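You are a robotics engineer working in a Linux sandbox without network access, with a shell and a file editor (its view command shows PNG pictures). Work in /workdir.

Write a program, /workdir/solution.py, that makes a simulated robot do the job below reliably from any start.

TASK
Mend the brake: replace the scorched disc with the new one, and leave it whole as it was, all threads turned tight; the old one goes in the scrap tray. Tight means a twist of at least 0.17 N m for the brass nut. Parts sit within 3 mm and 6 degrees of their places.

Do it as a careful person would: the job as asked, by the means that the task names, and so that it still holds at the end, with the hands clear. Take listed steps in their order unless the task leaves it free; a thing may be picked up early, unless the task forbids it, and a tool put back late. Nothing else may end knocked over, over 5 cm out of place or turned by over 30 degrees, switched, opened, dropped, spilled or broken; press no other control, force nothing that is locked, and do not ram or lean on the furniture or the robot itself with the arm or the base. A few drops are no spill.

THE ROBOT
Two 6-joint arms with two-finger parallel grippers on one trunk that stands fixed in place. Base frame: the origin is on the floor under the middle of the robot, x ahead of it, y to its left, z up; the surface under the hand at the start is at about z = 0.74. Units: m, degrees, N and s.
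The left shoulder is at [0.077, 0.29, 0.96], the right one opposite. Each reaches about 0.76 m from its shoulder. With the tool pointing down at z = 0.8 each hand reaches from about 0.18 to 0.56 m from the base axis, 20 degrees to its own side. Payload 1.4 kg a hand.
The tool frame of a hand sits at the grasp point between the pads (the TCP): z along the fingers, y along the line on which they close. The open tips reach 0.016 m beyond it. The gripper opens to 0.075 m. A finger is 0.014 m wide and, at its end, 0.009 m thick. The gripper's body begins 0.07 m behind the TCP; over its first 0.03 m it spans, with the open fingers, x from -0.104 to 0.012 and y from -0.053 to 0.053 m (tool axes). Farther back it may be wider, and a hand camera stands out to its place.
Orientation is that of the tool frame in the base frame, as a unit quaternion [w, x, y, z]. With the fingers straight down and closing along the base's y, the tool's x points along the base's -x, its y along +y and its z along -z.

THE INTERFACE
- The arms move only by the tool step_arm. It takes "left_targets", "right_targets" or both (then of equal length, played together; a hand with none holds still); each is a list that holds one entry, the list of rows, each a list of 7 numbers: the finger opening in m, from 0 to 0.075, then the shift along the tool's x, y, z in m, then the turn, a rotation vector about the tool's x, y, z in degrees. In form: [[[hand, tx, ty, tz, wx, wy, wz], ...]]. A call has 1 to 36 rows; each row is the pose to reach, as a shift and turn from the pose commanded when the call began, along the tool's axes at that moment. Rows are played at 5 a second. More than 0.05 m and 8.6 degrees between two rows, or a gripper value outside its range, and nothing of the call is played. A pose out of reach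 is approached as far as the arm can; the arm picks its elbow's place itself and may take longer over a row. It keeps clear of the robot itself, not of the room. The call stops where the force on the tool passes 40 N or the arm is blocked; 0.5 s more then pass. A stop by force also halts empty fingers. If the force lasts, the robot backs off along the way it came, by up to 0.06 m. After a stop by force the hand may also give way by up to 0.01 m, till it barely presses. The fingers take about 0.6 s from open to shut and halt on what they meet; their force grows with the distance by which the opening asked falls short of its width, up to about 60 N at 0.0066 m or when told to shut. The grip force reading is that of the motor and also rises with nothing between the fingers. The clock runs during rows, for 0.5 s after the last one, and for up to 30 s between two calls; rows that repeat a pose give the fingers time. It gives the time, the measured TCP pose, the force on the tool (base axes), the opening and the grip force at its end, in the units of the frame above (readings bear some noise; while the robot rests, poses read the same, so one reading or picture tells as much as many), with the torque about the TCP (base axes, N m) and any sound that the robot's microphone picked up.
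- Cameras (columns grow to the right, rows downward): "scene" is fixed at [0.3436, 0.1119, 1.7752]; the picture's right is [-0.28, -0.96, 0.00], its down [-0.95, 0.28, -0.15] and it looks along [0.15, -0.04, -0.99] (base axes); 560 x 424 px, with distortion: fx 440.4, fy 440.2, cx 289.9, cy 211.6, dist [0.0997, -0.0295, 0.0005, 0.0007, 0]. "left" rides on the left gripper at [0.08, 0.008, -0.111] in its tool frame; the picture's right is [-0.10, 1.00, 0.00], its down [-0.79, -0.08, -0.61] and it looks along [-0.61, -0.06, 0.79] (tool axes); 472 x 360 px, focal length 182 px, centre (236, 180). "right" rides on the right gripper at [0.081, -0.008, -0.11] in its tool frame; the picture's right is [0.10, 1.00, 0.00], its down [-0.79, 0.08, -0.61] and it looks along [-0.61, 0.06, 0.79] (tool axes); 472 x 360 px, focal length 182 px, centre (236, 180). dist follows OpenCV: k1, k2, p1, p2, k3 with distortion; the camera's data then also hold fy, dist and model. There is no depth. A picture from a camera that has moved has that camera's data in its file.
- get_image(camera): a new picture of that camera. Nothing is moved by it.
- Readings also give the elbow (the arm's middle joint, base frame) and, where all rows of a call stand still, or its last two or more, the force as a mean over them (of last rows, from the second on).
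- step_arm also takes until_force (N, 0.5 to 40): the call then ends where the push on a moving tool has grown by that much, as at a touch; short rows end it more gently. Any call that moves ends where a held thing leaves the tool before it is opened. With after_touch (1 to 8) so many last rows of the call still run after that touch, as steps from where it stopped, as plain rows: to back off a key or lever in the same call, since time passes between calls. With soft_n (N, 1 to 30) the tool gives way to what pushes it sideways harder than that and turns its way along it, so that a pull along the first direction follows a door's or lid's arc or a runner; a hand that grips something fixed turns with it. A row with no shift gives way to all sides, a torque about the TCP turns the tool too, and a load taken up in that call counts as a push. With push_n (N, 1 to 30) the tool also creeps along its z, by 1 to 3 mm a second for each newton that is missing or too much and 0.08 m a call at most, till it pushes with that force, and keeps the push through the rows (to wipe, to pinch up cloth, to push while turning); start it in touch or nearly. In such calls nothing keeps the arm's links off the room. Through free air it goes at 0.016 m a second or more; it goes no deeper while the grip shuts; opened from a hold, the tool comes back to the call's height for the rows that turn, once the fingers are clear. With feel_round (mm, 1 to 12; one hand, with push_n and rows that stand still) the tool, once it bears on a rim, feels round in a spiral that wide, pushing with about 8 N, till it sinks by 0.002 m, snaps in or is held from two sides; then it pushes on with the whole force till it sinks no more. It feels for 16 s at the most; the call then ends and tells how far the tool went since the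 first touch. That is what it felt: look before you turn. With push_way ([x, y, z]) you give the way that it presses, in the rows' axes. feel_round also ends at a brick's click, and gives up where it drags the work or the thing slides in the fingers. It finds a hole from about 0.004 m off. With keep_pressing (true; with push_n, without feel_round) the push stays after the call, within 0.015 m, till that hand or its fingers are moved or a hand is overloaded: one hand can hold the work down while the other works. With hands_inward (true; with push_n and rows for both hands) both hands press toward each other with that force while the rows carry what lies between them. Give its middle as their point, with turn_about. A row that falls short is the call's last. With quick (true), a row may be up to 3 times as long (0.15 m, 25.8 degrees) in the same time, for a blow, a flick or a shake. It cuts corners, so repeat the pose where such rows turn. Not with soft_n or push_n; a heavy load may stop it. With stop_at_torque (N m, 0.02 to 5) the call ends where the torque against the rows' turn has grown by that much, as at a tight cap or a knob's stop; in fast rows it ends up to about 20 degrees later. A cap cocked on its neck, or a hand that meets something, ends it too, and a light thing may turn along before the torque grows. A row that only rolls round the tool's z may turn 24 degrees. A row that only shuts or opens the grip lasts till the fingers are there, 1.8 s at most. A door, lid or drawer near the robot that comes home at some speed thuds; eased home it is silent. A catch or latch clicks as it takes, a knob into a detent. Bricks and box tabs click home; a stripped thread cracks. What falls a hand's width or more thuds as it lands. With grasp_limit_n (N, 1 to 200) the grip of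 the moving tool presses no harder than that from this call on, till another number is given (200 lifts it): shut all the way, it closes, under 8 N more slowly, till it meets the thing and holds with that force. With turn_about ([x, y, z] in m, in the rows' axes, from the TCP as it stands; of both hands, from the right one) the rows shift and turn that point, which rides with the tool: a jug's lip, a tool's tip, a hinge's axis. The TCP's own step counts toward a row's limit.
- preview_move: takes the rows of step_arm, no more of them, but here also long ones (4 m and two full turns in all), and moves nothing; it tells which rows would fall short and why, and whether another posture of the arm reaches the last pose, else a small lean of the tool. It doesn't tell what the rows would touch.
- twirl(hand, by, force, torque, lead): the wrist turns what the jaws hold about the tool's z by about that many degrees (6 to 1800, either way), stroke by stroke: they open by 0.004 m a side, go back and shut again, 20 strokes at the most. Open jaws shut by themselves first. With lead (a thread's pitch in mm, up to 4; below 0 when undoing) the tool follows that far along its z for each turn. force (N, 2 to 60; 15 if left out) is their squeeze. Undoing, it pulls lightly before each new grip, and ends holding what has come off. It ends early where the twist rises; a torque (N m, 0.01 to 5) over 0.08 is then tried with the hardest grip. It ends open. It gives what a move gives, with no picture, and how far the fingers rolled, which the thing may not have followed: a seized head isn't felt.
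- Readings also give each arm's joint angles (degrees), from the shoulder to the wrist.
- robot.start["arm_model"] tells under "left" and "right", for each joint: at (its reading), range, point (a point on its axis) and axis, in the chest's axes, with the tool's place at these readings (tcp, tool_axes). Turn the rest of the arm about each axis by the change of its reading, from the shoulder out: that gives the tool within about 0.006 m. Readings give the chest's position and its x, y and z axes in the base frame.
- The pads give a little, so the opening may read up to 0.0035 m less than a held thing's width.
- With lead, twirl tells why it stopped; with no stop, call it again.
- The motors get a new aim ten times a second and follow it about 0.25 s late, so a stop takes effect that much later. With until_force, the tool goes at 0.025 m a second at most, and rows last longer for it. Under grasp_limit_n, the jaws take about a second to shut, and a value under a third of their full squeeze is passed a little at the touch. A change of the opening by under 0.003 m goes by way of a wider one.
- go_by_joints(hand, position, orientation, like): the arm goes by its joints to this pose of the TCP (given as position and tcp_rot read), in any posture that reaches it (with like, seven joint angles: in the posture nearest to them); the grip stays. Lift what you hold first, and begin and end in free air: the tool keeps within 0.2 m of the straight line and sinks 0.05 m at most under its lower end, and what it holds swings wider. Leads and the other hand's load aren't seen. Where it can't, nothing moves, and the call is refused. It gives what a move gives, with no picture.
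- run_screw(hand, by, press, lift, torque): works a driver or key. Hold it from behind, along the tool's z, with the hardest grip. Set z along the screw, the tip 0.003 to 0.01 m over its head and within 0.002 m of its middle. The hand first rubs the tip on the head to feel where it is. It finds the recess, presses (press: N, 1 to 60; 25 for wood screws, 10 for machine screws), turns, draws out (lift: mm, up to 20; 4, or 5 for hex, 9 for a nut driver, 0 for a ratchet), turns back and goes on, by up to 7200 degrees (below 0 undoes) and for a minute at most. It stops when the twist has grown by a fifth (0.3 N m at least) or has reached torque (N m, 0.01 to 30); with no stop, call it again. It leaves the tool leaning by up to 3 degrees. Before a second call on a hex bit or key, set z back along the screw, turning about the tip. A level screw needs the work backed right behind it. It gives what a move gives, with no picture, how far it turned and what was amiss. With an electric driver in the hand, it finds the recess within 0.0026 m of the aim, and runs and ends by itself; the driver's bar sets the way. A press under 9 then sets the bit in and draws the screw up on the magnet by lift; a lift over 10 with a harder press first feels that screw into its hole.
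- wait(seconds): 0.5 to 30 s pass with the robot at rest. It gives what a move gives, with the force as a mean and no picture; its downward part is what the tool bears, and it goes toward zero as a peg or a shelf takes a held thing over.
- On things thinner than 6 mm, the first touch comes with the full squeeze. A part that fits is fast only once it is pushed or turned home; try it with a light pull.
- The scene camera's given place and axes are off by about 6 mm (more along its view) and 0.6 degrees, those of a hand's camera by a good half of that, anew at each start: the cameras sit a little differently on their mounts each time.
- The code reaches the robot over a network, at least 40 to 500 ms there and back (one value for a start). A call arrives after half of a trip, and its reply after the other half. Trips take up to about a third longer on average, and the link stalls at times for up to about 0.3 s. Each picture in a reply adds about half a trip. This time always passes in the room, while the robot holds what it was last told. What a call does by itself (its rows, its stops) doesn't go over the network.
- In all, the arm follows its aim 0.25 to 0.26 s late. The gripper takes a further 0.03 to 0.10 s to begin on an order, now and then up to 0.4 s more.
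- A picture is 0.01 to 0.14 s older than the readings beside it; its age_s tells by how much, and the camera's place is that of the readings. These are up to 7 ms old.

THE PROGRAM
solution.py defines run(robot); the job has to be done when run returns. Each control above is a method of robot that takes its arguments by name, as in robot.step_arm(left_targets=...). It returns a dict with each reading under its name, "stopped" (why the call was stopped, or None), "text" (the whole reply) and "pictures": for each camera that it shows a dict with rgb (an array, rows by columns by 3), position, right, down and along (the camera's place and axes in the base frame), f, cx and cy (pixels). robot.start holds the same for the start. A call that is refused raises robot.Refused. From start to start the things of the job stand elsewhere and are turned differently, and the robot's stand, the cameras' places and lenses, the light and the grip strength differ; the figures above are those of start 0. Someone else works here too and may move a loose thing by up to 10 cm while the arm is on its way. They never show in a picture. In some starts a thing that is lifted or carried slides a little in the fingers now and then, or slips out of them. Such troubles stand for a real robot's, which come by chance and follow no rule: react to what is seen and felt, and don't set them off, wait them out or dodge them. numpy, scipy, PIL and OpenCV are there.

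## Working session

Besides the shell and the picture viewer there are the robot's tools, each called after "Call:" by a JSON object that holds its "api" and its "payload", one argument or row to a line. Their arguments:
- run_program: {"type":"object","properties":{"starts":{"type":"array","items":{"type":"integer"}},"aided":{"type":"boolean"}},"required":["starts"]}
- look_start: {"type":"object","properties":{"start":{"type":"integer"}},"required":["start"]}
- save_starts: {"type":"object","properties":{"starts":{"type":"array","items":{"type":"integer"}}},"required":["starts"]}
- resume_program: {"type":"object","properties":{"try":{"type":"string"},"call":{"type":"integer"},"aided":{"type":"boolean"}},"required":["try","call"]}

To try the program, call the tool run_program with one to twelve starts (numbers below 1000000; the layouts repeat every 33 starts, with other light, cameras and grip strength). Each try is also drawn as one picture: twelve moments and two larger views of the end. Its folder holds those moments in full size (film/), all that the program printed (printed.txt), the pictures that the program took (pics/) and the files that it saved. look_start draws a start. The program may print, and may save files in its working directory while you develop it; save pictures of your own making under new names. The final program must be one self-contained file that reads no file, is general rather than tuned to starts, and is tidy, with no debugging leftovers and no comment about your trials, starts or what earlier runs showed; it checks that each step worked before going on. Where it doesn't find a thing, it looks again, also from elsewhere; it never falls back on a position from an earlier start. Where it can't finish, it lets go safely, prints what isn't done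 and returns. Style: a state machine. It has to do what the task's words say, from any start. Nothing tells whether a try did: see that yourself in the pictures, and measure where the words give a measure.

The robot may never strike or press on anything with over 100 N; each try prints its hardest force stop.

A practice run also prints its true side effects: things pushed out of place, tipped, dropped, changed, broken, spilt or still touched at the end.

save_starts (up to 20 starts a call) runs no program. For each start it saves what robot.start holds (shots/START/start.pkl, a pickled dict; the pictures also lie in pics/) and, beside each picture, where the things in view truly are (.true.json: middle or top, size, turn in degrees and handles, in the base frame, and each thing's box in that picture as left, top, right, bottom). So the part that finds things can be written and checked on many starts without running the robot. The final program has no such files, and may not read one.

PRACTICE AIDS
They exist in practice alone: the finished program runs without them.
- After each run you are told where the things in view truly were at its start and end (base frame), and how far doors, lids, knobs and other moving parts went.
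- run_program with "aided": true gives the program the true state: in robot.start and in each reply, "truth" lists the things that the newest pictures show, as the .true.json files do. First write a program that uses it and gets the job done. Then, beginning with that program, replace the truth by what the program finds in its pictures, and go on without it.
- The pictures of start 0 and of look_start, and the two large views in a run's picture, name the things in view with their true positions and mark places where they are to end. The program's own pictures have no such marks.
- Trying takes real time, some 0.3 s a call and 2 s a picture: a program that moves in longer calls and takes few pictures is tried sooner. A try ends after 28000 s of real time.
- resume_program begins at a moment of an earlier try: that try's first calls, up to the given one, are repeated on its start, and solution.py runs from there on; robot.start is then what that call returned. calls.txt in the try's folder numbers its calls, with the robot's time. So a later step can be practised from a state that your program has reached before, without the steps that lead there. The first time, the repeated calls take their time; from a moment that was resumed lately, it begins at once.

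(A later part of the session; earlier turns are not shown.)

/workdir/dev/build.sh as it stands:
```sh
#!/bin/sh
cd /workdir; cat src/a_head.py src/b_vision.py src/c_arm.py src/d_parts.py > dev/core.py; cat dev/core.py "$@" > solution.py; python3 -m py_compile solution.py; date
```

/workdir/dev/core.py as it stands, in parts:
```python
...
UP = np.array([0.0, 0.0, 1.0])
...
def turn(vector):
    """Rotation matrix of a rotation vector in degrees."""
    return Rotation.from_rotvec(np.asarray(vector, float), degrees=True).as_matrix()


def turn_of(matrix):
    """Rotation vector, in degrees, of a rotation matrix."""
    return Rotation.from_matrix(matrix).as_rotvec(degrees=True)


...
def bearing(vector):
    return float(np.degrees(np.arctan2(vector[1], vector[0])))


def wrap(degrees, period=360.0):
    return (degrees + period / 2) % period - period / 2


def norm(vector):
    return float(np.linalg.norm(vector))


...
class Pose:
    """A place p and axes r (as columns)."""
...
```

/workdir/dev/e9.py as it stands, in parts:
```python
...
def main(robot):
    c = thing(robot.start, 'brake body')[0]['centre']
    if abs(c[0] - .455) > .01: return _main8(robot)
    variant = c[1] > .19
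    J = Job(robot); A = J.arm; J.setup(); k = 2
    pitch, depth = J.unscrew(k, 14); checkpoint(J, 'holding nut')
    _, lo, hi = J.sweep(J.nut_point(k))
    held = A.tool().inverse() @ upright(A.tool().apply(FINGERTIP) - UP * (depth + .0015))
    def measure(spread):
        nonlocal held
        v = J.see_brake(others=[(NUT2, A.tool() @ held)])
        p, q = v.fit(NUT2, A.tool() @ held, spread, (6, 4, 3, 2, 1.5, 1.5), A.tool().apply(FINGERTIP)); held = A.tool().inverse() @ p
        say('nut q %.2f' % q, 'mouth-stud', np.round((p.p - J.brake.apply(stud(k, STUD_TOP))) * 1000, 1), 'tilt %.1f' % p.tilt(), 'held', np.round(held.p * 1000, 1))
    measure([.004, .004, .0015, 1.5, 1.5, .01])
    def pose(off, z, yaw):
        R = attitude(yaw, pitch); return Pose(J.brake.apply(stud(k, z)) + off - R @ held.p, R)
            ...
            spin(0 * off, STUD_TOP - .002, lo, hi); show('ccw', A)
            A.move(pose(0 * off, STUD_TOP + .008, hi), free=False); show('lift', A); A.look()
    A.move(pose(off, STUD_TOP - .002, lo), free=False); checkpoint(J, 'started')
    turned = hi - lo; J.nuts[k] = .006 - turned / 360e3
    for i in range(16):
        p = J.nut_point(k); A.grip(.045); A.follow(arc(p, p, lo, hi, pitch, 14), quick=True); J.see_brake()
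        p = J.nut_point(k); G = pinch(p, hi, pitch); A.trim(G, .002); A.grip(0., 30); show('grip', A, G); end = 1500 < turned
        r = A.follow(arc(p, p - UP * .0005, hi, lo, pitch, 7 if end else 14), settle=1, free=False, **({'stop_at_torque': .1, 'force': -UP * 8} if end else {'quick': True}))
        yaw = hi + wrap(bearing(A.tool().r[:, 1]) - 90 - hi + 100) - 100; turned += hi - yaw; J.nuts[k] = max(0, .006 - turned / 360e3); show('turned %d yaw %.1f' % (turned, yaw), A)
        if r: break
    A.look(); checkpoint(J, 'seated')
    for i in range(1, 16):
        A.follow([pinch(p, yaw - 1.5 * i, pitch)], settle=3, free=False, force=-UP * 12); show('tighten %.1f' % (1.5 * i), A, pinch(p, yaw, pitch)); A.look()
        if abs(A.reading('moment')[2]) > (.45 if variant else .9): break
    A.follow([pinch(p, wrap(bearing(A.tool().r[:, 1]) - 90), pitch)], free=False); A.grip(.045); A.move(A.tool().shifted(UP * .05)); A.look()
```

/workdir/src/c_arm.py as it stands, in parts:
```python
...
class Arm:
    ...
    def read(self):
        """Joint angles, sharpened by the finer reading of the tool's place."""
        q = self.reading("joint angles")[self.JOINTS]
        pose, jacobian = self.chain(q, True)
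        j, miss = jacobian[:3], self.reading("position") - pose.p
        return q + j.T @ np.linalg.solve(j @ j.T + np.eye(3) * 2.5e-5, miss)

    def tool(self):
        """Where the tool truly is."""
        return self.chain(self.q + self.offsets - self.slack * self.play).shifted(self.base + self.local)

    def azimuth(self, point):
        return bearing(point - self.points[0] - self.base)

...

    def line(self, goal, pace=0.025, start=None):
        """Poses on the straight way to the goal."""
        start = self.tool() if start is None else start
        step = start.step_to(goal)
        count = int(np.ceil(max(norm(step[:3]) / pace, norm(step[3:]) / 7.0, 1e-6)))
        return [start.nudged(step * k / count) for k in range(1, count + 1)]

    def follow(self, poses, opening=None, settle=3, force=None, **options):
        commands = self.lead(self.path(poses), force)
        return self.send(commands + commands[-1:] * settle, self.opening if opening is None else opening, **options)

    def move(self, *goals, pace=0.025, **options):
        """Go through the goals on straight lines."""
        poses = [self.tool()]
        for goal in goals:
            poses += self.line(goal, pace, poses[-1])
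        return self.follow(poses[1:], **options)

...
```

```bash
cd /workdir && sed -i 's/_, lo, hi = J.sweep(J.nut_point(k))/_, lo, hi = J.sweep(J.brake.apply(stud(k, .06)))/' dev/e9.py && dev/build.sh dev/log.py dev/e8.py dev/e9.py; python3 dev/mock.py 5; tail -3 /tmp/mock/dev.txt | cut -c1-200; grep turned /tmp/mock/dev.txt | tail -3 | cut -c1-100
```

```text
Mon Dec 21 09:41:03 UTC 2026
124    >> get_image 
124    truth 
124 === offset [0. 0. 0.]
60 turned 1840 t 116.9 p [434.9 172.8 819.7] [-0.1 -0.2  0.6  0.   0.  -0. ] F [-0.4, 0.3, -0.6] M [
65 turned 2040 t 127.3 p [434.9 172.8 820.3] [-0.1 -0.2  0.6  0.   0.  -0. ] F [-0.4, 0.3, -0.6] M [
70 turned 2240 t 137.7 p [434.9 172.8 820.8] [-0.1 -0.2  0.6  0.   0.  -0. ] F [-0.4, 0.3, -0.6] M [Traceback (most recent call last):
  File "/workdir/dev/mock.py", line 29, in <module>
    S.run(Robot())
    ~~~~~^^^^^^^^^
  File "/workdir/solution.py", line 659, in run
    try: main(robot)
         ~~~~^^^^^^^
  File "/workdir/solution.py", line 704, in main
    A.move(pose(off, STUD_TOP + .02, y0)); G = pose(off, STUD_TOP + .003, y0); A.move(G, pace=.005); measure([.001, .001, .0005, .5, .5, .01])
    ~~~~~~^^^^^^^^^^^^^^^^^^^^^^^^^^^^^^^
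  File "/workdir/solution.py", line 461, in move
    return self.follow(poses[1:], **options)
           ~~~~~~~~~~~^^^^^^^^^^^^^^^^^^^^^^
  File "/workdir/solution.py", line 453, in follow
    commands = self.lead(self.path(poses), force)
                         ~~~~~~~~~^^^^^^^
  File "/workdir/solution.py", line 389, in path
    raise Trouble(f"the {self.side} arm does not reach {np.round(pose.p, 3)}")
sol.Trouble: the left arm does not reach [0.437 0.178 0.829]
```

```bash
cd /workdir && python3 - <<'EOF'
s=open('src/c_arm.py').read()
a=s.index('    def line(self'); b=s.index('    def follow(')
s=s[:a]+'''    def yaw(self, pose):
        """The way that a tool pose faces, counted so that the wrist never has to pass its stop."""
        return self.azimuth(pose.p) + wrap(bearing(pose.r[:, 1]) - 90 - self.azimuth(pose.p))

    def line(self, start, goal, pace):
        """Poses on the straight way to the goal."""
        swing = UP * (self.yaw(goal) - self.yaw(start))
        lean = turn_of(turn(-swing) @ goal.r @ start.r.T)
        count = int(np.ceil(max(norm(goal.p - start.p) / pace, np.hypot(norm(swing), norm(lean)) / 7.0, 1e-6)))
        return [Pose(start.p + share * (goal.p - start.p), turn(share * swing) @ turn(share * lean) @ start.r)
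                for share in np.arange(1, count + 1) / count]

'''+s[b:]
s=s.replace("poses += self.line(goal, pace, poses[-1])","poses += self.line(poses[-1], goal, pace)")
open('src/c_arm.py','w').write(s)
s=open('dev/e9.py').read()
s=s.replace("yaw = hi + wrap(bearing(A.tool().r[:, 1]) - 90 - hi + 100) - 100","yaw = A.yaw(A.tool())").replace("wrap(bearing(A.tool().r[:, 1]) - 90)","A.yaw(A.tool())")
open('dev/e9.py','w').write(s)
EOF
dev/build.sh dev/log.py dev/e8.py dev/e9.py; for s in 5 10 23 1; do python3 dev/mock.py $s; tail -3 /tmp/mock/dev.txt | cut -c1-200; done
```

```text
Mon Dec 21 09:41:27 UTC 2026
239 tighten 18.0 t 446.8 p [419.3 183.8 799.2] [-17.8   4.7 -17.4   0.4   4.1 -17.8] F [-0.4, 0.3, -0.6] M [0.02, -0.01, 0.0] op 0.0226 0.1 lag [-0.3  0.6 -0.9 -0.4  0.6 -0.5]
240    >> get_image 
240    truth 
227 tighten 16.5 t 430.4 p [419.9 135.7 797.7] [-17.5   6.7 -18.9   0.9   4.2 -16.3] F [-0.2, -0.3, -1.0] M [0.02, -0.03, -0.01] op 0.0226 0.0 lag [-0.3  0.6 -0.9  0.7  0.6 -0.5]
228    >> get_image 
228    truth 
328    >> get_image 
328    truth 
328 CHECKPOINT open
278    >> get_image 
278    truth 
278 CHECKPOINT openTraceback (most recent call last):
  File "/workdir/dev/mock.py", line 29, in <module>
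    S.run(Robot())
    ~~~~~^^^^^^^^^
  File "/workdir/solution.py", line 664, in run
    try: main(robot)
         ~~~~^^^^^^^
  File "/workdir/solution.py", line 728, in main
    A.follow([pinch(p, yaw - 1.5 * i, pitch)], settle=3, free=False, force=-UP * 12); show('tighten %.1f' % (1.5 * i), A, pinch(p, yaw, pitch)); A.look()
    ~~~~~~~~^^^^^^^^^^^^^^^^^^^^^^^^^^^^^^^^^^^^^^^^^^^^^^^^^^^^^^^^^^^^^^^^^^^^^^^^
  File "/workdir/solution.py", line 458, in follow
    commands = self.lead(self.path(poses), force)
                         ~~~~~~~~~^^^^^^^
  File "/workdir/solution.py", line 389, in path
    raise Trouble(f"the {self.side} arm does not reach {np.round(pose.p, 3)}")
sol.Trouble: the left arm does not reach [0.438 0.178 0.817]
Traceback (most recent call last):
  File "/workdir/dev/mock.py", line 29, in <module>
    S.run(Robot())
    ~~~~~^^^^^^^^^
  File "/workdir/solution.py", line 664, in run
    try: main(robot)
         ~~~~^^^^^^^
  File "/workdir/solution.py", line 728, in main
    A.follow([pinch(p, yaw - 1.5 * i, pitch)], settle=3, free=False, force=-UP * 12); show('tighten %.1f' % (1.5 * i), A, pinch(p, yaw, pitch)); A.look()
    ~~~~~~~~^^^^^^^^^^^^^^^^^^^^^^^^^^^^^^^^^^^^^^^^^^^^^^^^^^^^^^^^^^^^^^^^^^^^^^^^
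  File "/workdir/solution.py", line 458, in follow
    commands = self.lead(self.path(poses), force)
                         ~~~~~~~~~^^^^^^^
  File "/workdir/solution.py", line 389, in path
    raise Trouble(f"the {self.side} arm does not reach {np.round(pose.p, 3)}")
sol.Trouble: the left arm does not reach [0.438 0.128 0.817]
```

Call:
{"api": "run_program", "payload": {
  "starts": [14,7,23,1,5,10],
  "aided": true
}}

```text
start 14: the program ran to its end; ended at 586 s after 291 calls; force stops 0; side effects: none; picture: runs/010_start14/film.png
truly, at the start (base frame, m): new disc middle [0.423, 0.061, 0.744], turned -16.0 degrees; end plate middle [0.405, 0.16, 0.788], turned -90.0 degrees; brass nut middle [0.444, 0.16, 0.798], turned -90.0 degrees; brass nut middle [0.386, 0.194, 0.798], turned -90.0 degrees; brass nut middle [0.386, 0.126, 0.798], turned -90.0 degrees; scrap tray top [0.401, -0.108, 0.744], turned -148.0 degrees; scrap tray middle [0.401, -0.108, 0.754], turned -148.0 degrees; brake body middle [0.405, 0.16, 0.767], turned -90.0 degrees; steel cycloid disc middle [0.334, -0.399, 0.744], turned -55.0 degrees; output flange middle [0.435, -0.38, 0.769], turned -80.0 degrees
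truly, at the end (base frame, m): new disc middle [0.423, 0.061, 0.744], turned -16.0 degrees; end plate middle [0.427, 0.316, 0.749], turned -78.0 degrees; retaining collar middle [0.407, 0.158, 0.784], turned -80.0 degrees; brass nut middle [0.525, 0.148, 0.751], turned 125.0 degrees; brass nut middle [0.319, 0.322, 0.753], turned -94.0 degrees; brass nut middle [0.319, 0.268, 0.753], turned -57.0 degrees; scorched disc middle [0.407, 0.158, 0.774], turned -81.0 degrees; scrap tray top [0.401, -0.108, 0.744], turned -148.0 degrees; brake body middle [0.407, 0.158, 0.767], turned -80.0 degrees; scrap tray middle [0.401, -0.108, 0.754], turned -148.0 degrees; brake leaflet middle [0.721, 0.246, 0.873], turned -78.0 degrees; steel cycloid disc middle [0.334, -0.399, 0.744], turned -55.0 degrees; output flange middle [0.435, -0.38, 0.769], turned -80.0 degrees

start 7: the program ran to its end; ended at 1213 s after 435 calls; force stops 0; side effects: none; picture: runs/010_start7/film.png
truly, at the start (base frame, m): new disc middle [0.431, -0.027, 0.744], turned 50.0 degrees; end plate middle [0.505, 0.11, 0.788], turned -90.0 degrees; brass nut middle [0.544, 0.11, 0.798], turned -90.0 degrees; brass nut middle [0.485, 0.144, 0.798], turned -90.0 degrees; brass nut middle [0.485, 0.076, 0.798], turned -90.0 degrees; scrap tray top [0.528, -0.162, 0.744], turned 162.0 degrees; brake body middle [0.505, 0.11, 0.767], turned -90.0 degrees; scrap tray middle [0.528, -0.162, 0.754], turned 162.0 degrees
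truly, at the end (base frame, m): new disc middle [0.431, -0.027, 0.744], turned 50.0 degrees; end plate middle [0.531, 0.264, 0.749], turned -93.0 degrees; retaining collar middle [0.505, 0.11, 0.784], turned -89.0 degrees; brass nut middle [0.571, 0.261, 0.759], turned -91.0 degrees; brass nut middle [0.614, 0.146, 0.752], turned -47.0 degrees; brass nut middle [0.494, 0.043, 0.753], turned 105.0 degrees; scorched disc middle [0.505, 0.11, 0.774], turned -89.0 degrees; scrap tray top [0.528, -0.162, 0.744], turned 162.0 degrees; brake body middle [0.505, 0.11, 0.767], turned -89.0 degrees; scrap tray middle [0.528, -0.162, 0.754], turned 162.0 degrees; brake leaflet middle [0.847, 0.145, 0.873], turned -83.0 degrees

start 23: the program crashed; ended at 255 s after 111 calls; force stops 0; side effects: brake body was pushed out of place; picture: runs/010_start23/film.png
truly, at the start (base frame, m): new disc middle [0.475, -0.017, 0.744], turned -156.0 degrees; end plate middle [0.555, 0.11, 0.788], turned -90.0 degrees; brass nut middle [0.594, 0.11, 0.798], turned -90.0 degrees; brass nut middle [0.536, 0.144, 0.798], turned -90.0 degrees; brass nut middle [0.536, 0.076, 0.798], turned -90.0 degrees; scrap tray top [0.582, -0.203, 0.744], turned -82.0 degrees; brake body middle [0.555, 0.11, 0.767], turned -90.0 degrees; scrap tray middle [0.582, -0.203, 0.754], turned -82.0 degrees; steel cycloid disc middle [0.484, -0.449, 0.744], turned -55.0 degrees
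truly, at the end (base frame, m): new disc middle [0.461, -0.022, 0.744], turned -165.0 degrees; end plate middle [0.536, -0.019, 0.788], turned -49.0 degrees; brass nut middle [0.566, 0.007, 0.798], turned -50.0 degrees; brass nut middle [0.499, -0.006, 0.798], turned -4.0 degrees; brass nut middle [0.544, -0.057, 0.799], turned -118.0 degrees; scrap tray top [0.582, -0.203, 0.744], turned -82.0 degrees; brake body middle [0.536, -0.019, 0.767], turned -49.0 degrees; scrap tray middle [0.582, -0.203, 0.754], turned -82.0 degrees; brake leaflet middle [0.794, 0.229, 0.873], turned -97.0 degrees; steel cycloid disc middle [0.484, -0.449, 0.744], turned -55.0 degrees
Traceback (most recent call last):
  File "solution.py", line 664, in run
    try: main(robot)
         ~~~~^^^^^^^
  File "solution.py", line 688, in main
    if abs(c[0] - .455) > .01: return _main8(robot)
                                      ~~~~~~^^^^^^^
  File "solution.py", line 670, in main
    pitch, depth = J.unscrew(k, step); checkpoint(J, 'holding nut')
                   ~~~~~~~~~^^^^^^^^^
  File "solution.py", line 644, in unscrew
    A.follow(arc(p, p + UP * (end - lo) / 360e3, lo, end, pitch, 5 if first else step), settle=1, free=False, force=-UP * 10 if first else None, **({} if first else Q)); show('turned %d' % turned, A, pinch(p, end, pitch))
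    ~~~~~~~~^^^^^^^^^^^^^^^^^^^^^^^^^^^^^^^^^^^^^^^^^^^^^^^^^^^^^^^^^^^^^^^^^^^^^^^^^^^^^^^^^^^^^^^^^^^^^^^^^^^^^^^^^^^^^^^^^^^^^^^^^^^^^^^^^^^^^^^^^^^^^^^^^^^^^^^^^^^^
  File "solution.py", line 458, in follow
    commands = self.lead(self.path(poses), force)
                         ~~~~~~~~~^^^^^^^
  File "solution.py", line 389, in path
    raise Trouble(f"the {self.side} arm does not reach {np.round(pose.p, 3)}")
<run_path>.Trouble: the left arm does not reach [0.54 0.05 0.82]

start 1: the program crashed; ended at 268 s after 91 calls; force stops 0; side effects: brake body was pushed out of place; picture: runs/010_start1/film.png
truly, at the start (base frame, m): new disc middle [0.472, -0.062, 0.744], turned 179.0 degrees; end plate middle [0.505, 0.06, 0.788], turned -90.0 degrees; brass nut middle [0.544, 0.06, 0.798], turned -90.0 degrees; brass nut middle [0.486, 0.094, 0.798], turned -90.0 degrees; brass nut middle [0.486, 0.026, 0.798], turned -90.0 degrees; scrap tray top [0.478, -0.222, 0.744], turned -82.0 degrees; scrap tray middle [0.478, -0.222, 0.754], turned -82.0 degrees; brake body middle [0.505, 0.06, 0.767], turned -90.0 degrees; steel cycloid disc middle [0.434, -0.499, 0.744], turned -55.0 degrees
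truly, at the end (base frame, m): new disc middle [0.451, -0.104, 0.744], turned 163.0 degrees; end plate middle [0.494, -0.042, 0.788], turned -85.0 degrees; brass nut middle [0.533, -0.039, 0.798], turned -85.0 degrees; brass nut middle [0.472, -0.01, 0.798], turned -85.0 degrees; brass nut middle [0.477, -0.078, 0.8], turned 103.0 degrees; scrap tray top [0.478, -0.222, 0.744], turned -82.0 degrees; brake body middle [0.494, -0.042, 0.767], turned -85.0 degrees; scrap tray middle [0.478, -0.222, 0.754], turned -82.0 degrees; brake leaflet middle [0.84, 0.136, 0.873], turned -95.0 degrees; steel cycloid disc middle [0.434, -0.499, 0.744], turned -55.0 degrees
Traceback (most recent call last):
  File "solution.py", line 664, in run
    try: main(robot)
         ~~~~^^^^^^^
  File "solution.py", line 688, in main
    if abs(c[0] - .455) > .01: return _main8(robot)
                                      ~~~~~~^^^^^^^
  File "solution.py", line 670, in main
    pitch, depth = J.unscrew(k, step); checkpoint(J, 'holding nut')
                   ~~~~~~~~~^^^^^^^^^
  File "solution.py", line 653, in unscrew
    A.move(pinch(p + UP * .03, end, pitch)); self.see_brake()
    ~~~~~~^^^^^^^^^^^^^^^^^^^^^^^^^^^^^^^^^
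  File "solution.py", line 466, in move
    return self.follow(poses[1:], **options)
           ~~~~~~~~~~~^^^^^^^^^^^^^^^^^^^^^^
  File "solution.py", line 458, in follow
    commands = self.lead(self.path(poses), force)
                         ~~~~~~~~~^^^^^^^
  File "solution.py", line 389, in path
    raise Trouble(f"the {self.side} arm does not reach {np.round(pose.p, 3)}")
<run_path>.Trouble: the left arm does not reach [0.485 0.011 0.85 ]

start 5: the program ran to its end; ended at 642 s after 276 calls; force stops 8, the hardest at 43 N; side effects: brake nut on the floor; brake body was pushed out of place; picture: runs/010_start5/film.png
truly, at the start (base frame, m): new disc middle [0.402, 0.104, 0.744], turned -139.0 degrees; end plate middle [0.455, 0.21, 0.788], turned -90.0 degrees; brass nut middle [0.494, 0.21, 0.798], turned -90.0 degrees; brass nut middle [0.436, 0.244, 0.798], turned -90.0 degrees; brass nut middle [0.436, 0.176, 0.798], turned -90.0 degrees; scrap tray top [0.42, -0.038, 0.744], turned -107.0 degrees; brake body middle [0.455, 0.21, 0.767], turned -90.0 degrees; scrap tray middle [0.42, -0.038, 0.754], turned -107.0 degrees; steel cycloid disc middle [0.384, -0.349, 0.744], turned -55.0 degrees; output flange middle [0.485, -0.33, 0.769], turned -80.0 degrees
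truly, at the end (base frame, m): new disc middle [0.391, 0.091, 0.744], turned -138.0 degrees; end plate middle [0.314, 0.24, 0.788], turned -105.0 degrees; brass nut middle [0.352, 0.23, 0.798], turned -109.0 degrees; brass nut middle [0.304, 0.278, 0.798], turned -104.0 degrees; scrap tray top [0.42, -0.038, 0.744], turned -107.0 degrees; brake body middle [0.314, 0.24, 0.767], turned -105.0 degrees; scrap tray middle [0.42, -0.038, 0.754], turned -107.0 degrees; brake leaflet middle [0.749, 0.13, 0.873], turned -73.0 degrees; steel cycloid disc middle [0.384, -0.349, 0.744], turned -55.0 degrees; output flange middle [0.485, -0.33, 0.769], turned -80.0 degrees

start 10: the program ran to its end; ended at 489 s after 248 calls; force stops 0; side effects: none; picture: runs/010_start10/film.png
truly, at the start (base frame, m): new disc middle [0.348, 0.017, 0.744], turned -86.0 degrees; end plate middle [0.455, 0.16, 0.788], turned -90.0 degrees; brass nut middle [0.494, 0.16, 0.798], turned -90.0 degrees; brass nut middle [0.436, 0.194, 0.798], turned -90.0 degrees; brass nut middle [0.436, 0.126, 0.798], turned -90.0 degrees; scrap tray top [0.397, -0.13, 0.744], turned -55.0 degrees; scrap tray middle [0.397, -0.13, 0.754], turned -55.0 degrees; brake body middle [0.455, 0.16, 0.767], turned -90.0 degrees; steel cycloid disc middle [0.384, -0.399, 0.744], turned -55.0 degrees; output flange middle [0.485, -0.38, 0.769], turned -80.0 degrees
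truly, at the end (base frame, m): new disc middle [0.348, 0.017, 0.744], turned -86.0 degrees; end plate middle [0.455, 0.159, 0.788], turned -91.0 degrees; brass nut middle [0.494, 0.159, 0.798], turned -91.0 degrees; brass nut middle [0.436, 0.193, 0.798], turned -91.0 degrees; brass nut middle [0.435, 0.126, 0.798], turned -48.0 degrees; scrap tray top [0.397, -0.13, 0.744], turned -55.0 degrees; brake body middle [0.455, 0.159, 0.767], turned -91.0 degrees; scrap tray middle [0.397, -0.13, 0.754], turned -55.0 degrees; brake leaflet middle [0.698, 0.038, 0.873], turned -80.0 degrees; steel cycloid disc middle [0.384, -0.399, 0.744], turned -55.0 degrees; output flange middle [0.485, -0.38, 0.769], turned -80.0 degrees
```

```bash
cd /workdir; grep -v "truth $" runs/010_start1/dev.txt | cut -c1-215 | sed 's/ off \[.*//' | head -90
```

```text
1 view t 3.4 p [473.9  79.5 877.7] [-1.2  3.4  0.5  0.1  0.2 -0.2] F [-7.0, 2.4, -1.5] M [0.08, 0.06, 0.04] op 0.0753 0.2 lag [-0.1  1.4 -1.3 -0.7 -0.5 -0.2]
2    truth D 472 -62 744 y179 | P 505 60 788 y-90 | N 544 60 798 y-90 | N 486 94 798 y-90 | N 486 26 798 y-90 | B 505 60 767 y-90 | T 478 -222 754 y-82
2 look q 0.67 surprise [-1.  -3.1  3.5  0.9 -2.1  2.8] B [505.  60.] 0.0
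3 view t 7.6 p [494.9  69.3 856.9] [-1.1 -0.4 -0.5  0.3 -0.   0.2] F [-9.3, 2.3, -1.0] M [0.03, -0.06, 0.03] op 0.0753 0.2 lag [-0.4  1.2 -1.1  0.9 -0.8 -0.8]
4 look q 0.63 surprise [-0.4  0.  -1.   1.  -0.1 -0. ] B [505.  60.] 0.0
5 view t 13.5 p [491.7  63.  858.4] [-0.3  0.8  1.  -0.3  0.3  0. ] F [-7.1, 4.3, -0.7] M [-0.06, 0.01, -0.03] op 0.0753 0.0 lag [ 0.5  1.2 -0.8  0.6  0.9  0.6]
6 look q 0.63 surprise [ 0.  -0.5  0.4 -0.9  0.3 -0.1] B [505.  60.] 0.0
7 view t 17.5 p [498.3  62.6 847.8] [-0.1 -1.  -4.6  0.1  0.3  0.2] F [4.9, -3.8, -1.2] M [0.07, 0.06, 0.06] op 0.0753 0.0 lag [-0.4 -1.6  1.  -0.6 -0.7 -0.8]
8 look q 0.63 surprise [-1.   0.4 -0.7  0.3  0.1  0.1] B [505.  60.] 0.0
8 sweep 12 -131.974050949704 68.02594905029598
9 above t 23.8 p [488.7  28.4 840.8] [ 0.9 -0.3  2.2  0.1 -0.1  0.2] F [-7.7, 5.2, -0.8] M [-0.04, -0.02, 0.01] op 0.045 0.1 lag [ 0.3  0.8  0.2  0.1  0.4 -0.7]
10 look q 0.58 surprise [ 0.   0.  -0.9 -0.6 -1.4  0. ] B [505.8  59. ] -0.2
11 at t 26.4 p [489.7  27.2 816.6] [ 1.3 -0.6 -0.1 -0.2 -0.3 -0.4] F [-0.7, 1.8, 0.8] M [0.0, 0.08, 0.04] op 0.045 0.1 lag [ 0.3  1.1  0.9 -0.5  0.5 -0.1]
12 look q 0.56 surprise [ 0.  -0.  -0.3  0.  -1.  -0. ] B [504.9  59.3] -0.0
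13 trim t 28.4 p [486.2  28.8 816.3] [-1.4  0.7 -0.3  0.1  0.3 -0.1] F [5.8, -3.4, -0.4] M [0.01, -0.04, -0.04] op 0.045 0.0 lag [ 0.3 -1.   0.6  0.5 -0.5  0.6]
14 grip t 30.2 p [486.7  28.2 816.2] [-0.9  0.2 -0.4 -0.1  0.2  0.1] F [6.8, -2.3, -0.1] M [0.0, 0.0, -0.01] op 0.0226 33.8 lag [ 0.3 -1.   0.5  0.8 -0.4  0.4]
15 turned 40 t 33.1 p [485.3  29.7 814.8] [-0.2  0.8 -1.8  0.5 -0.  -0.3] F [5.9, -3.5, 10.2] M [0.05, 0.14, -0.12] op 0.0226 34.2 lag [-0.4  2.1  2.7 -1.   0.1  0.7]
18 real 23
18 at t 38.3 p [487.5  28.2 818.6] [-0.1  0.2  2.   0.  -0.1 -0.3] F [-8.8, 5.2, -0.9] M [-0.05, 0.02, 0.02] op 0.045 0.1 lag [ 0.3  1.3 -1.   0.7  0.5 -0.4]
19    truth N 486 26 798 y-51
19 look q 0.57 surprise [ 0.   0.  -0.  -0.1 -1.   0. ] B [504.8  59.2] -0.0
19 trim t 38.3 p [487.5  28.2 818.6] [-0.1  0.2  2.   0.  -0.3 -0.3] F [-8.8, 5.2, -0.9] M [-0.05, 0.02, 0.02] op 0.045 0.1 lag [ 0.3  1.3 -1.   0.7  0.5 -0.4]
20 grip t 41.1 p [487.5  27.9 817.5] [ 0.  -0.   0.9  0.1 -0.1 -0.3] F [-3.9, 2.7, 0.2] M [-0.05, -0.01, 0.05] op 0.0231 21.8 lag [ 0.3  0.8 -0.2  0.2  0.5 -0.4]
21 turned 240 t 48.0 p [483.1  22.8 817.6] [-1.   0.4  1.   0.3  0.1 -0.4] F [-6.6, 4.3, 0.0] M [0.17, 0.03, -0.02] op 0.0231 21.3 lag [-0.3  1.2 -0.9  0.5 -0.7  0.8]
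23 real 54
23 at t 56.5 p [484.6  32.4 817.9] [-2.9  4.5  1.3  2.   0.2 -0.2] F [-6.9, 4.5, -0.2] M [0.04, 0.0, 0.05] op 0.045 0.0 lag [ 0.1  1.  -0.5 -0.3 -1.  -0.6]
24    truth P 518 34 788 y-150 | N 538 0 798 y-150 | N 538 68 798 y-150 | N 479 34 799 y110 | B 518 34 767 y-150
24 look q 0.10 surprise [-0.   0.  -2.9  0.7 -0.3 -0. ] B [504.2  59.5] 4.2
25 trim t 58.4 p [488.8  28.6 816.7] [-0.7  1.7  0.1  0.3  0.3 -0.1] F [-9.2, 4.4, -0.6] M [0.04, -0.07, 0.02] op 0.045 0.5 lag [-0.2  1.1 -0.7  0.2 -0.6 -0.4]
26 grip t 60.6 p [482.1  34.9 816.4] [-7.4  8.1 -0.2  1.5  2.2  0.2] F [-10.2, 5.3, -0.9] M [-0.03, -0.15, 0.02] op 0.0228 21.2 lag [-0.   0.7 -0.2 -2.2 -0.6 -0.5]
27 turned 440 t 67.6 p [477.8  29.8 816.4] [-8.2  8.5 -0.2  1.2  2.6 -0.3] F [-10.1, 6.0, 0.5] M [-0.14, -0.27, -0.03] op 0.0228 21.4 lag [ 0.2  0.7 -0.2 -2.2 -0.3  1.3]
29 real 51
29 at t 76.1 p [488.2  27.6 816.7] [-1.3  0.7  0.1  0.2  0.3  0.2] F [-6.1, 4.3, -0.1] M [-0.01, 0.01, 0.0] op 0.0449 0.3 lag [ 0.3  1.2 -0.9  0.6  0.6 -0.7]
30    truth N 537 68 798 y-150 | N 479 34 800 y-59
30 look q 0.12 surprise [ 0.   0.  -1.   1.1 -1.1 -0. ] B [505.  59.] 4.4
33 trim t 80.8 p [488.7  27.1 815.9] [-1.7  0.8 -0.7  0.4  0.6  0.1] F [-10.0, 5.4, -0.5] M [0.0, -0.06, 0.04] op 0.0453 0.9 lag [-0.3  0.5  0.3 -1.2 -0.6 -0.7]
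34 grip t 83.0 p [480.5  33.7 816. ] [-9.9  7.3 -0.6  1.6  2.5  0.5] F [-0.5, -0.2, 2.6] M [-0.02, -0.04, -0.05] op 0.023 22.4 lag [-0.2  0.7 -0.3 -3.2 -0.5 -0.9]
35 turned 640 t 89.9 p [479.1  29.7 817. ] [-7.8  8.9  0.4  1.4  2.4 -0.4] F [-10.5, 6.3, 0.6] M [-0.04, -0.25, -0.08] op 0.0229 22.2 lag [ 0.1  0.8 -0.4 -2.  -0.6  1.4]
37 real 58
37 at t 98.4 p [488.    8.4 821.3] [ -2.4 -17.9   4.7  -2.8   0.3  -0.6] F [-9.0, 3.2, 0.1] M [-0.05, -0.03, 0.14] op 0.045 0.0 lag [-0.2  0.   1.4 -0.2  1.  -0.7]
38    truth N 479 34 800 y116
38 look q 0.10 surprise [0.  0.  2.8 1.8 0.3 0. ] B [505.3  59.6] 5.3
41 trim t 103.5 p [505.8  66.4 813.4] [14.6 39.7 -3.2  4.7 -1.4  2.6] F [-1.5, -1.1, 1.3] M [-0.15, 0.08, -0.05] op 0.045 0.2 lag [ 0.5  1.9 -1.4  1.2 -1.  -0.3]
42 grip t 106.5 p [512.2  66.2 811.6] [21.  39.5 -5.   4.7 -2.8  2.1] F [0.2, -0.3, 4.0] M [-0.1, -0.03, -0.03] op 0.0001 28.1 lag [ 0.4  1.4 -0.9  2.2 -1.8  0.3]
43 turned 840 t 113.4 p [490.9  46.5 813. ] [ 3.2 25.3 -3.6  5.2 -0.3  0.3] F [-7.8, 6.4, 1.6] M [0.02, -0.08, -0.03] op 0.0001 28.4 lag [ 0.8  1.3 -2.1 -0.4 -5.3  1.1]
45 real 81
45 at t 122.2 p [494.   75.3 811.4] [ 2.8 48.6 -5.5  9.8 -0.1  3.6] F [-1.7, 7.2, 2.0] M [-0.02, -0.09, 0.25] op 0.0447 0.1 lag [ 0.5  1.2 -1.4 -0.9 -1.  -0.9]
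46    truth N 479 34 800 y42
46 look q 0.12 surprise [-0.   0.   3.2 -0.5  0.2 -0. ] B [504.4  57.8] 4.9
49 trim t 128.1 p [448.7 -46.2 818.4] [-41.3 -71.2   1.5 -11.5   5.2  -5.7] F [-1.0, 2.4, -1.2] M [0.21, 0.06, 0.08] op 0.0445 0.0 lag [-0.5  1.9 -1.4  1.2  1.   0.3]
50 grip t 130.9 p [458.2 -66.6 822. ] [-31.8 -91.6   5.  -16.6   2.6  -7.5] F [5.4, -2.2, 0.7] M [0.08, 0.05, 0.02] op 0.0 14.0 lag [-0.5  2.2 -1.9  6.1  3.8  1.4]
51 turned 1040 t 138.0 p [503.5 -23.  838.7] [ 16.9 -42.4  21.7 -10.2  -4.8  -3.2] F [-8.9, 4.5, -0.5] M [-0.02, -0.03, -0.02] op 0.0 14.0 lag [-1.2  2.8 -0.5  8.5  5.6  2.5]
53 real 55
53 at t 146.8 p [509.  -14.7 838.1] [ 18.9 -39.7  20.7  -9.8  -5.1  -2.8] F [-4.1, 3.1, 0.5] M [-0.03, 0.04, 0.03] op 0.045 0.0 lag [-0.2  1.9 -0.6  1.2  1.   0.8]
54    truth D 451 -104 744 y163 | P 494 -42 788 y-86 | N 533 -39 798 y-86 | N 472 -10 798 y-86 | N 477 -78 800 y103 | B 494 -42 767 y-86
54 look q 0.04 surprise [ 0.   0.   0.3 -1.1 -0.7  0. ] B [504.2  56.7] 5.8
57 trim t 151.9 p [489.5  23.  818.4] [-1.  -0.6  0.9 -0.1  0.1 -0.3] F [-2.8, 0.9, 1.4] M [-0.04, -0.01, 0.03] op 0.045 0.0 lag [-0.4  1.3  0.7  0.6  0.7  0.7]
58 grip t 154.7 p [486.9  24.6 815.7] [-3.5  1.  -1.8  0.4  0.9 -0.3] F [-0.5, 0.0, 0.4] M [0.0, 0.03, -0.02] op 0.0001 43.2 lag [-0.4  0.7  1.2 -0.3  0.7  0.7]
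59 turned 1240 t 161.6 p [486.5  16.1 825. ] [-0.5 -2.   7.5 -0.7 -0.4 -0.6] F [-7.3, 4.5, -1.0] M [0.03, -0.02, -0.04] op 0.0001 43.7 lag [-0.4  2.8 -2.6  1.6 -0.2  1. ]
61 real 28
61 at t 170.3 p [492.7  22.8 824.9] [ 2.3 -0.9  6.8 -0.4 -0.5 -0.4] F [-7.4, 4.7, -0.2] M [-0.03, 0.01, 0.04] op 0.0444 0.0 lag [ 0.3  1.1  0.2  0.   0.7 -0.2]
62 look q 0.04 surprise [ 0.  -0.  -0.2 -0.4 -0.1  0. ] B [504.5  55.8] 5.4
63 trim t 172.3 p [491.6  21.8 818.4] [ 1.2 -1.1  0.3 -0.2 -0.3  0.1] F [-0.5, 0.7, 2.1] M [-0.01, 0.03, 0.01] op 0.0444 0.0 lag [ 0.3  1.1  1.  -0.5  0.6  0.4]
64 grip t 175.3 p [491.7  21.5 816.1] [ 1.3 -1.4 -2.  -0.2 -0.3  0.2] F [1.5, -0.6, 0.9] M [-0.01, 0.05, -0.03] op 0.0 30.9 lag [0.3 1.  0.6 0.  0.6 0.3]
65 turned 1440 t 182.2 p [486.7  13.8 821.8] [-0.3 -3.5  3.8 -0.4 -0.  -0.7] F [-7.4, 4.3, -0.6] M [0.01, -0.02, -0.01] op 0.0 30.7 lag [-0.5  0.8  0.6  0.  -0.2  1. ]
67 real 30
67 at t 191.1 p [490.5  23.5 821.2] [ 0.   0.7  2.6 -0.2 -0.2  0.1] F [-8.2, 5.3, 0.4] M [-0.04, 0.0, 0.04] op 0.0446 0.1 lag [ 0.3  1.8 -1.4  1.2  0.6 -0.5]
68    truth N 472 -10 798 y-85
68 look q 0.04 surprise [ 0.   0.  -1.1  0.4 -0.  -0. ] B [503.9  55.8] 5.2
68 trim t 191.1 p [490.5  23.6 820.2] [ 0.7  0.7  1.5 -0.2 -0.2  0.1] F [-8.2, 5.3, 0.4] M [-0.04, 0.0, 0.04] op 0.0446 0.1 lag [ 0.3  1.8 -1.4  1.2  0.6 -0.5]
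69 grip t 194.7 p [490.8  22.5 820.9] [ 1.1 -0.4  2.3 -0.1 -0.2 -0.4] F [-7.8, 5.0, 0.9] M [-0.04, -0.03, 0.04] op 0.0 18.5 lag [ 0.2  0.9  0.3  0.1  0.5 -0.1]
70 turned 1640 t 201.6 p [486.9  14.  821.4] [ 0.6 -3.3  2.8 -0.5 -0.2 -0.6] F [-7.6, 3.9, -0.6] M [-0.01, -0.03, -0.06] op 0.0 18.8 lag [-0.5  0.8  0.3  0.4 -0.3  1. ]
72 real 26
72 at t 210.3 p [492.2  22.5 822.4] [ 2.5 -0.4  3.3 -0.3 -0.5 -0.1] F [-7.6, 4.9, -0.6] M [-0.03, -0.03, 0.06] op 0.0448 0.1 lag [ 0.4  1.2 -0.5  0.7  0.6 -0.4]
73 look q 0.05 surprise [ 0.   0.  -0.1 -0.1  0.6 -0. ] B [503.6  54.7] 5.0
75 trim t 213.8 p [490.2  21.5 820.8] [ 0.9 -0.3  1.6 -0.1 -0.1 -0.1] F [-7.3, 4.3, -0.5] M [-0.02, -0.05, -0.01] op 0.0448 0.1 lag [ 0.3  0.9 -0.1  0.4  0.6  0.7]
76 grip t 216.6 p [490.7  21.  821.6] [ 1.4 -0.8  2.4 -0.2 -0.2 -0.1] F [-4.5, 2.8, 0.6] M [-0.08, 0.01, -0.03] op 0.0 33.7 lag [0.3 0.6 0.7 0.  0.6 0.7]
77 turned 1840 t 223.5 p [486.3  12.8 822.4] [ 0.5 -3.5  3.2 -0.5 -0.3 -0.6] F [-8.2, 5.1, -0.5] M [0.0, -0.05, -0.01] op 0.0 34.4 lag [-0.5  1.  -0.   0.6 -0.2  1. ]
79 real 30
79 at t 232.0 p [491.8  20.7 822.6] [ 2.5 -1.1  2.9 -0.3 -0.3 -0.3] F [-7.6, 4.6, -0.2] M [-0.04, 0.03, 0.04] op 0.0453 0.1 lag [ 0.3  0.7  0.4  0.1  0.6 -0.3]
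80 look q 0.06 surprise [ 0.   0.  -2.7  0.1  0.5  0. ] B [503.2  51. ] 4.5
81 trim t 234.0 p [488.8  17.6 819.6] [ 0.3 -0.6 -0.1 -0.1 -0.2  0. ] F [-6.7, 4.3, 0.4] M [-0.01, -0.01, -0.06] op 0.0453 0.1 lag [ 0.3  1.4 -1.4  1.2  0.6  0.5]
82 grip t 237.2 p [489.5  17.  821.3] [ 0.9 -1.2  1.6 -0.2 -0.4  0.1] F [-2.4, 1.4, 0.7] M [-0.04, 0.04, 0.0] op 0.0 30.3 lag [ 0.2  1.5 -1.2  1.2  0.5  0.4]
83 turned 2040 t 244.1 p [485.9   8.5 823.3] [ 0.8 -4.2  3.6 -0.8 -0.6 -0.6] F [-3.8, 1.8, 1.8] M [0.04, 0.0, -0.01] op 0.0 31.0 lag [-0.5  1.9 -1.7  1.8 -0.3  0.9]
85 real 29
85 at t 252.6 p [486.2  12.6 821.8] [-2.4 -5.7  1.5 -0.2 -0.1 -0.4] F [-7.3, 4.6, -0.4] M [-0.05, 0.01, 0.07] op 0.0451 0.0 lag [-0.1  1.  -0.4  0.5  0.7 -0.7]
86    truth P 494 -42 788 y-85 | N 533 -39 798 y-85 | B 494 -42 767 y-85
86 look q 0.06 surprise [ 0.  -0.   3.5 -0.2  0.8 -0. ] B [503.4  49.3] 3.6
88 trim t 255.9 p [488.9  16.9 818.7] [ 0.7  0.  -1.6 -0.3 -0.1  0.1] F [-3.1, 2.5, -0.3] M [-0.07, 0.02, -0.04] op 0.0451 0.1 lag [ 0.4  1.5 -1.4  1.2  0.7  0.5]
89 grip t 258.9 p [489.   16.9 821.2] [ 0.8  0.   1.  -0.1 -0.1  0.1] F [-4.0, 2.4, 0.4] M [-0.06, 0.01, 0.01] op 0.0002 30.1 lag [ 0.4  1.1 -0.1  0.2  0.6  0.5]
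```

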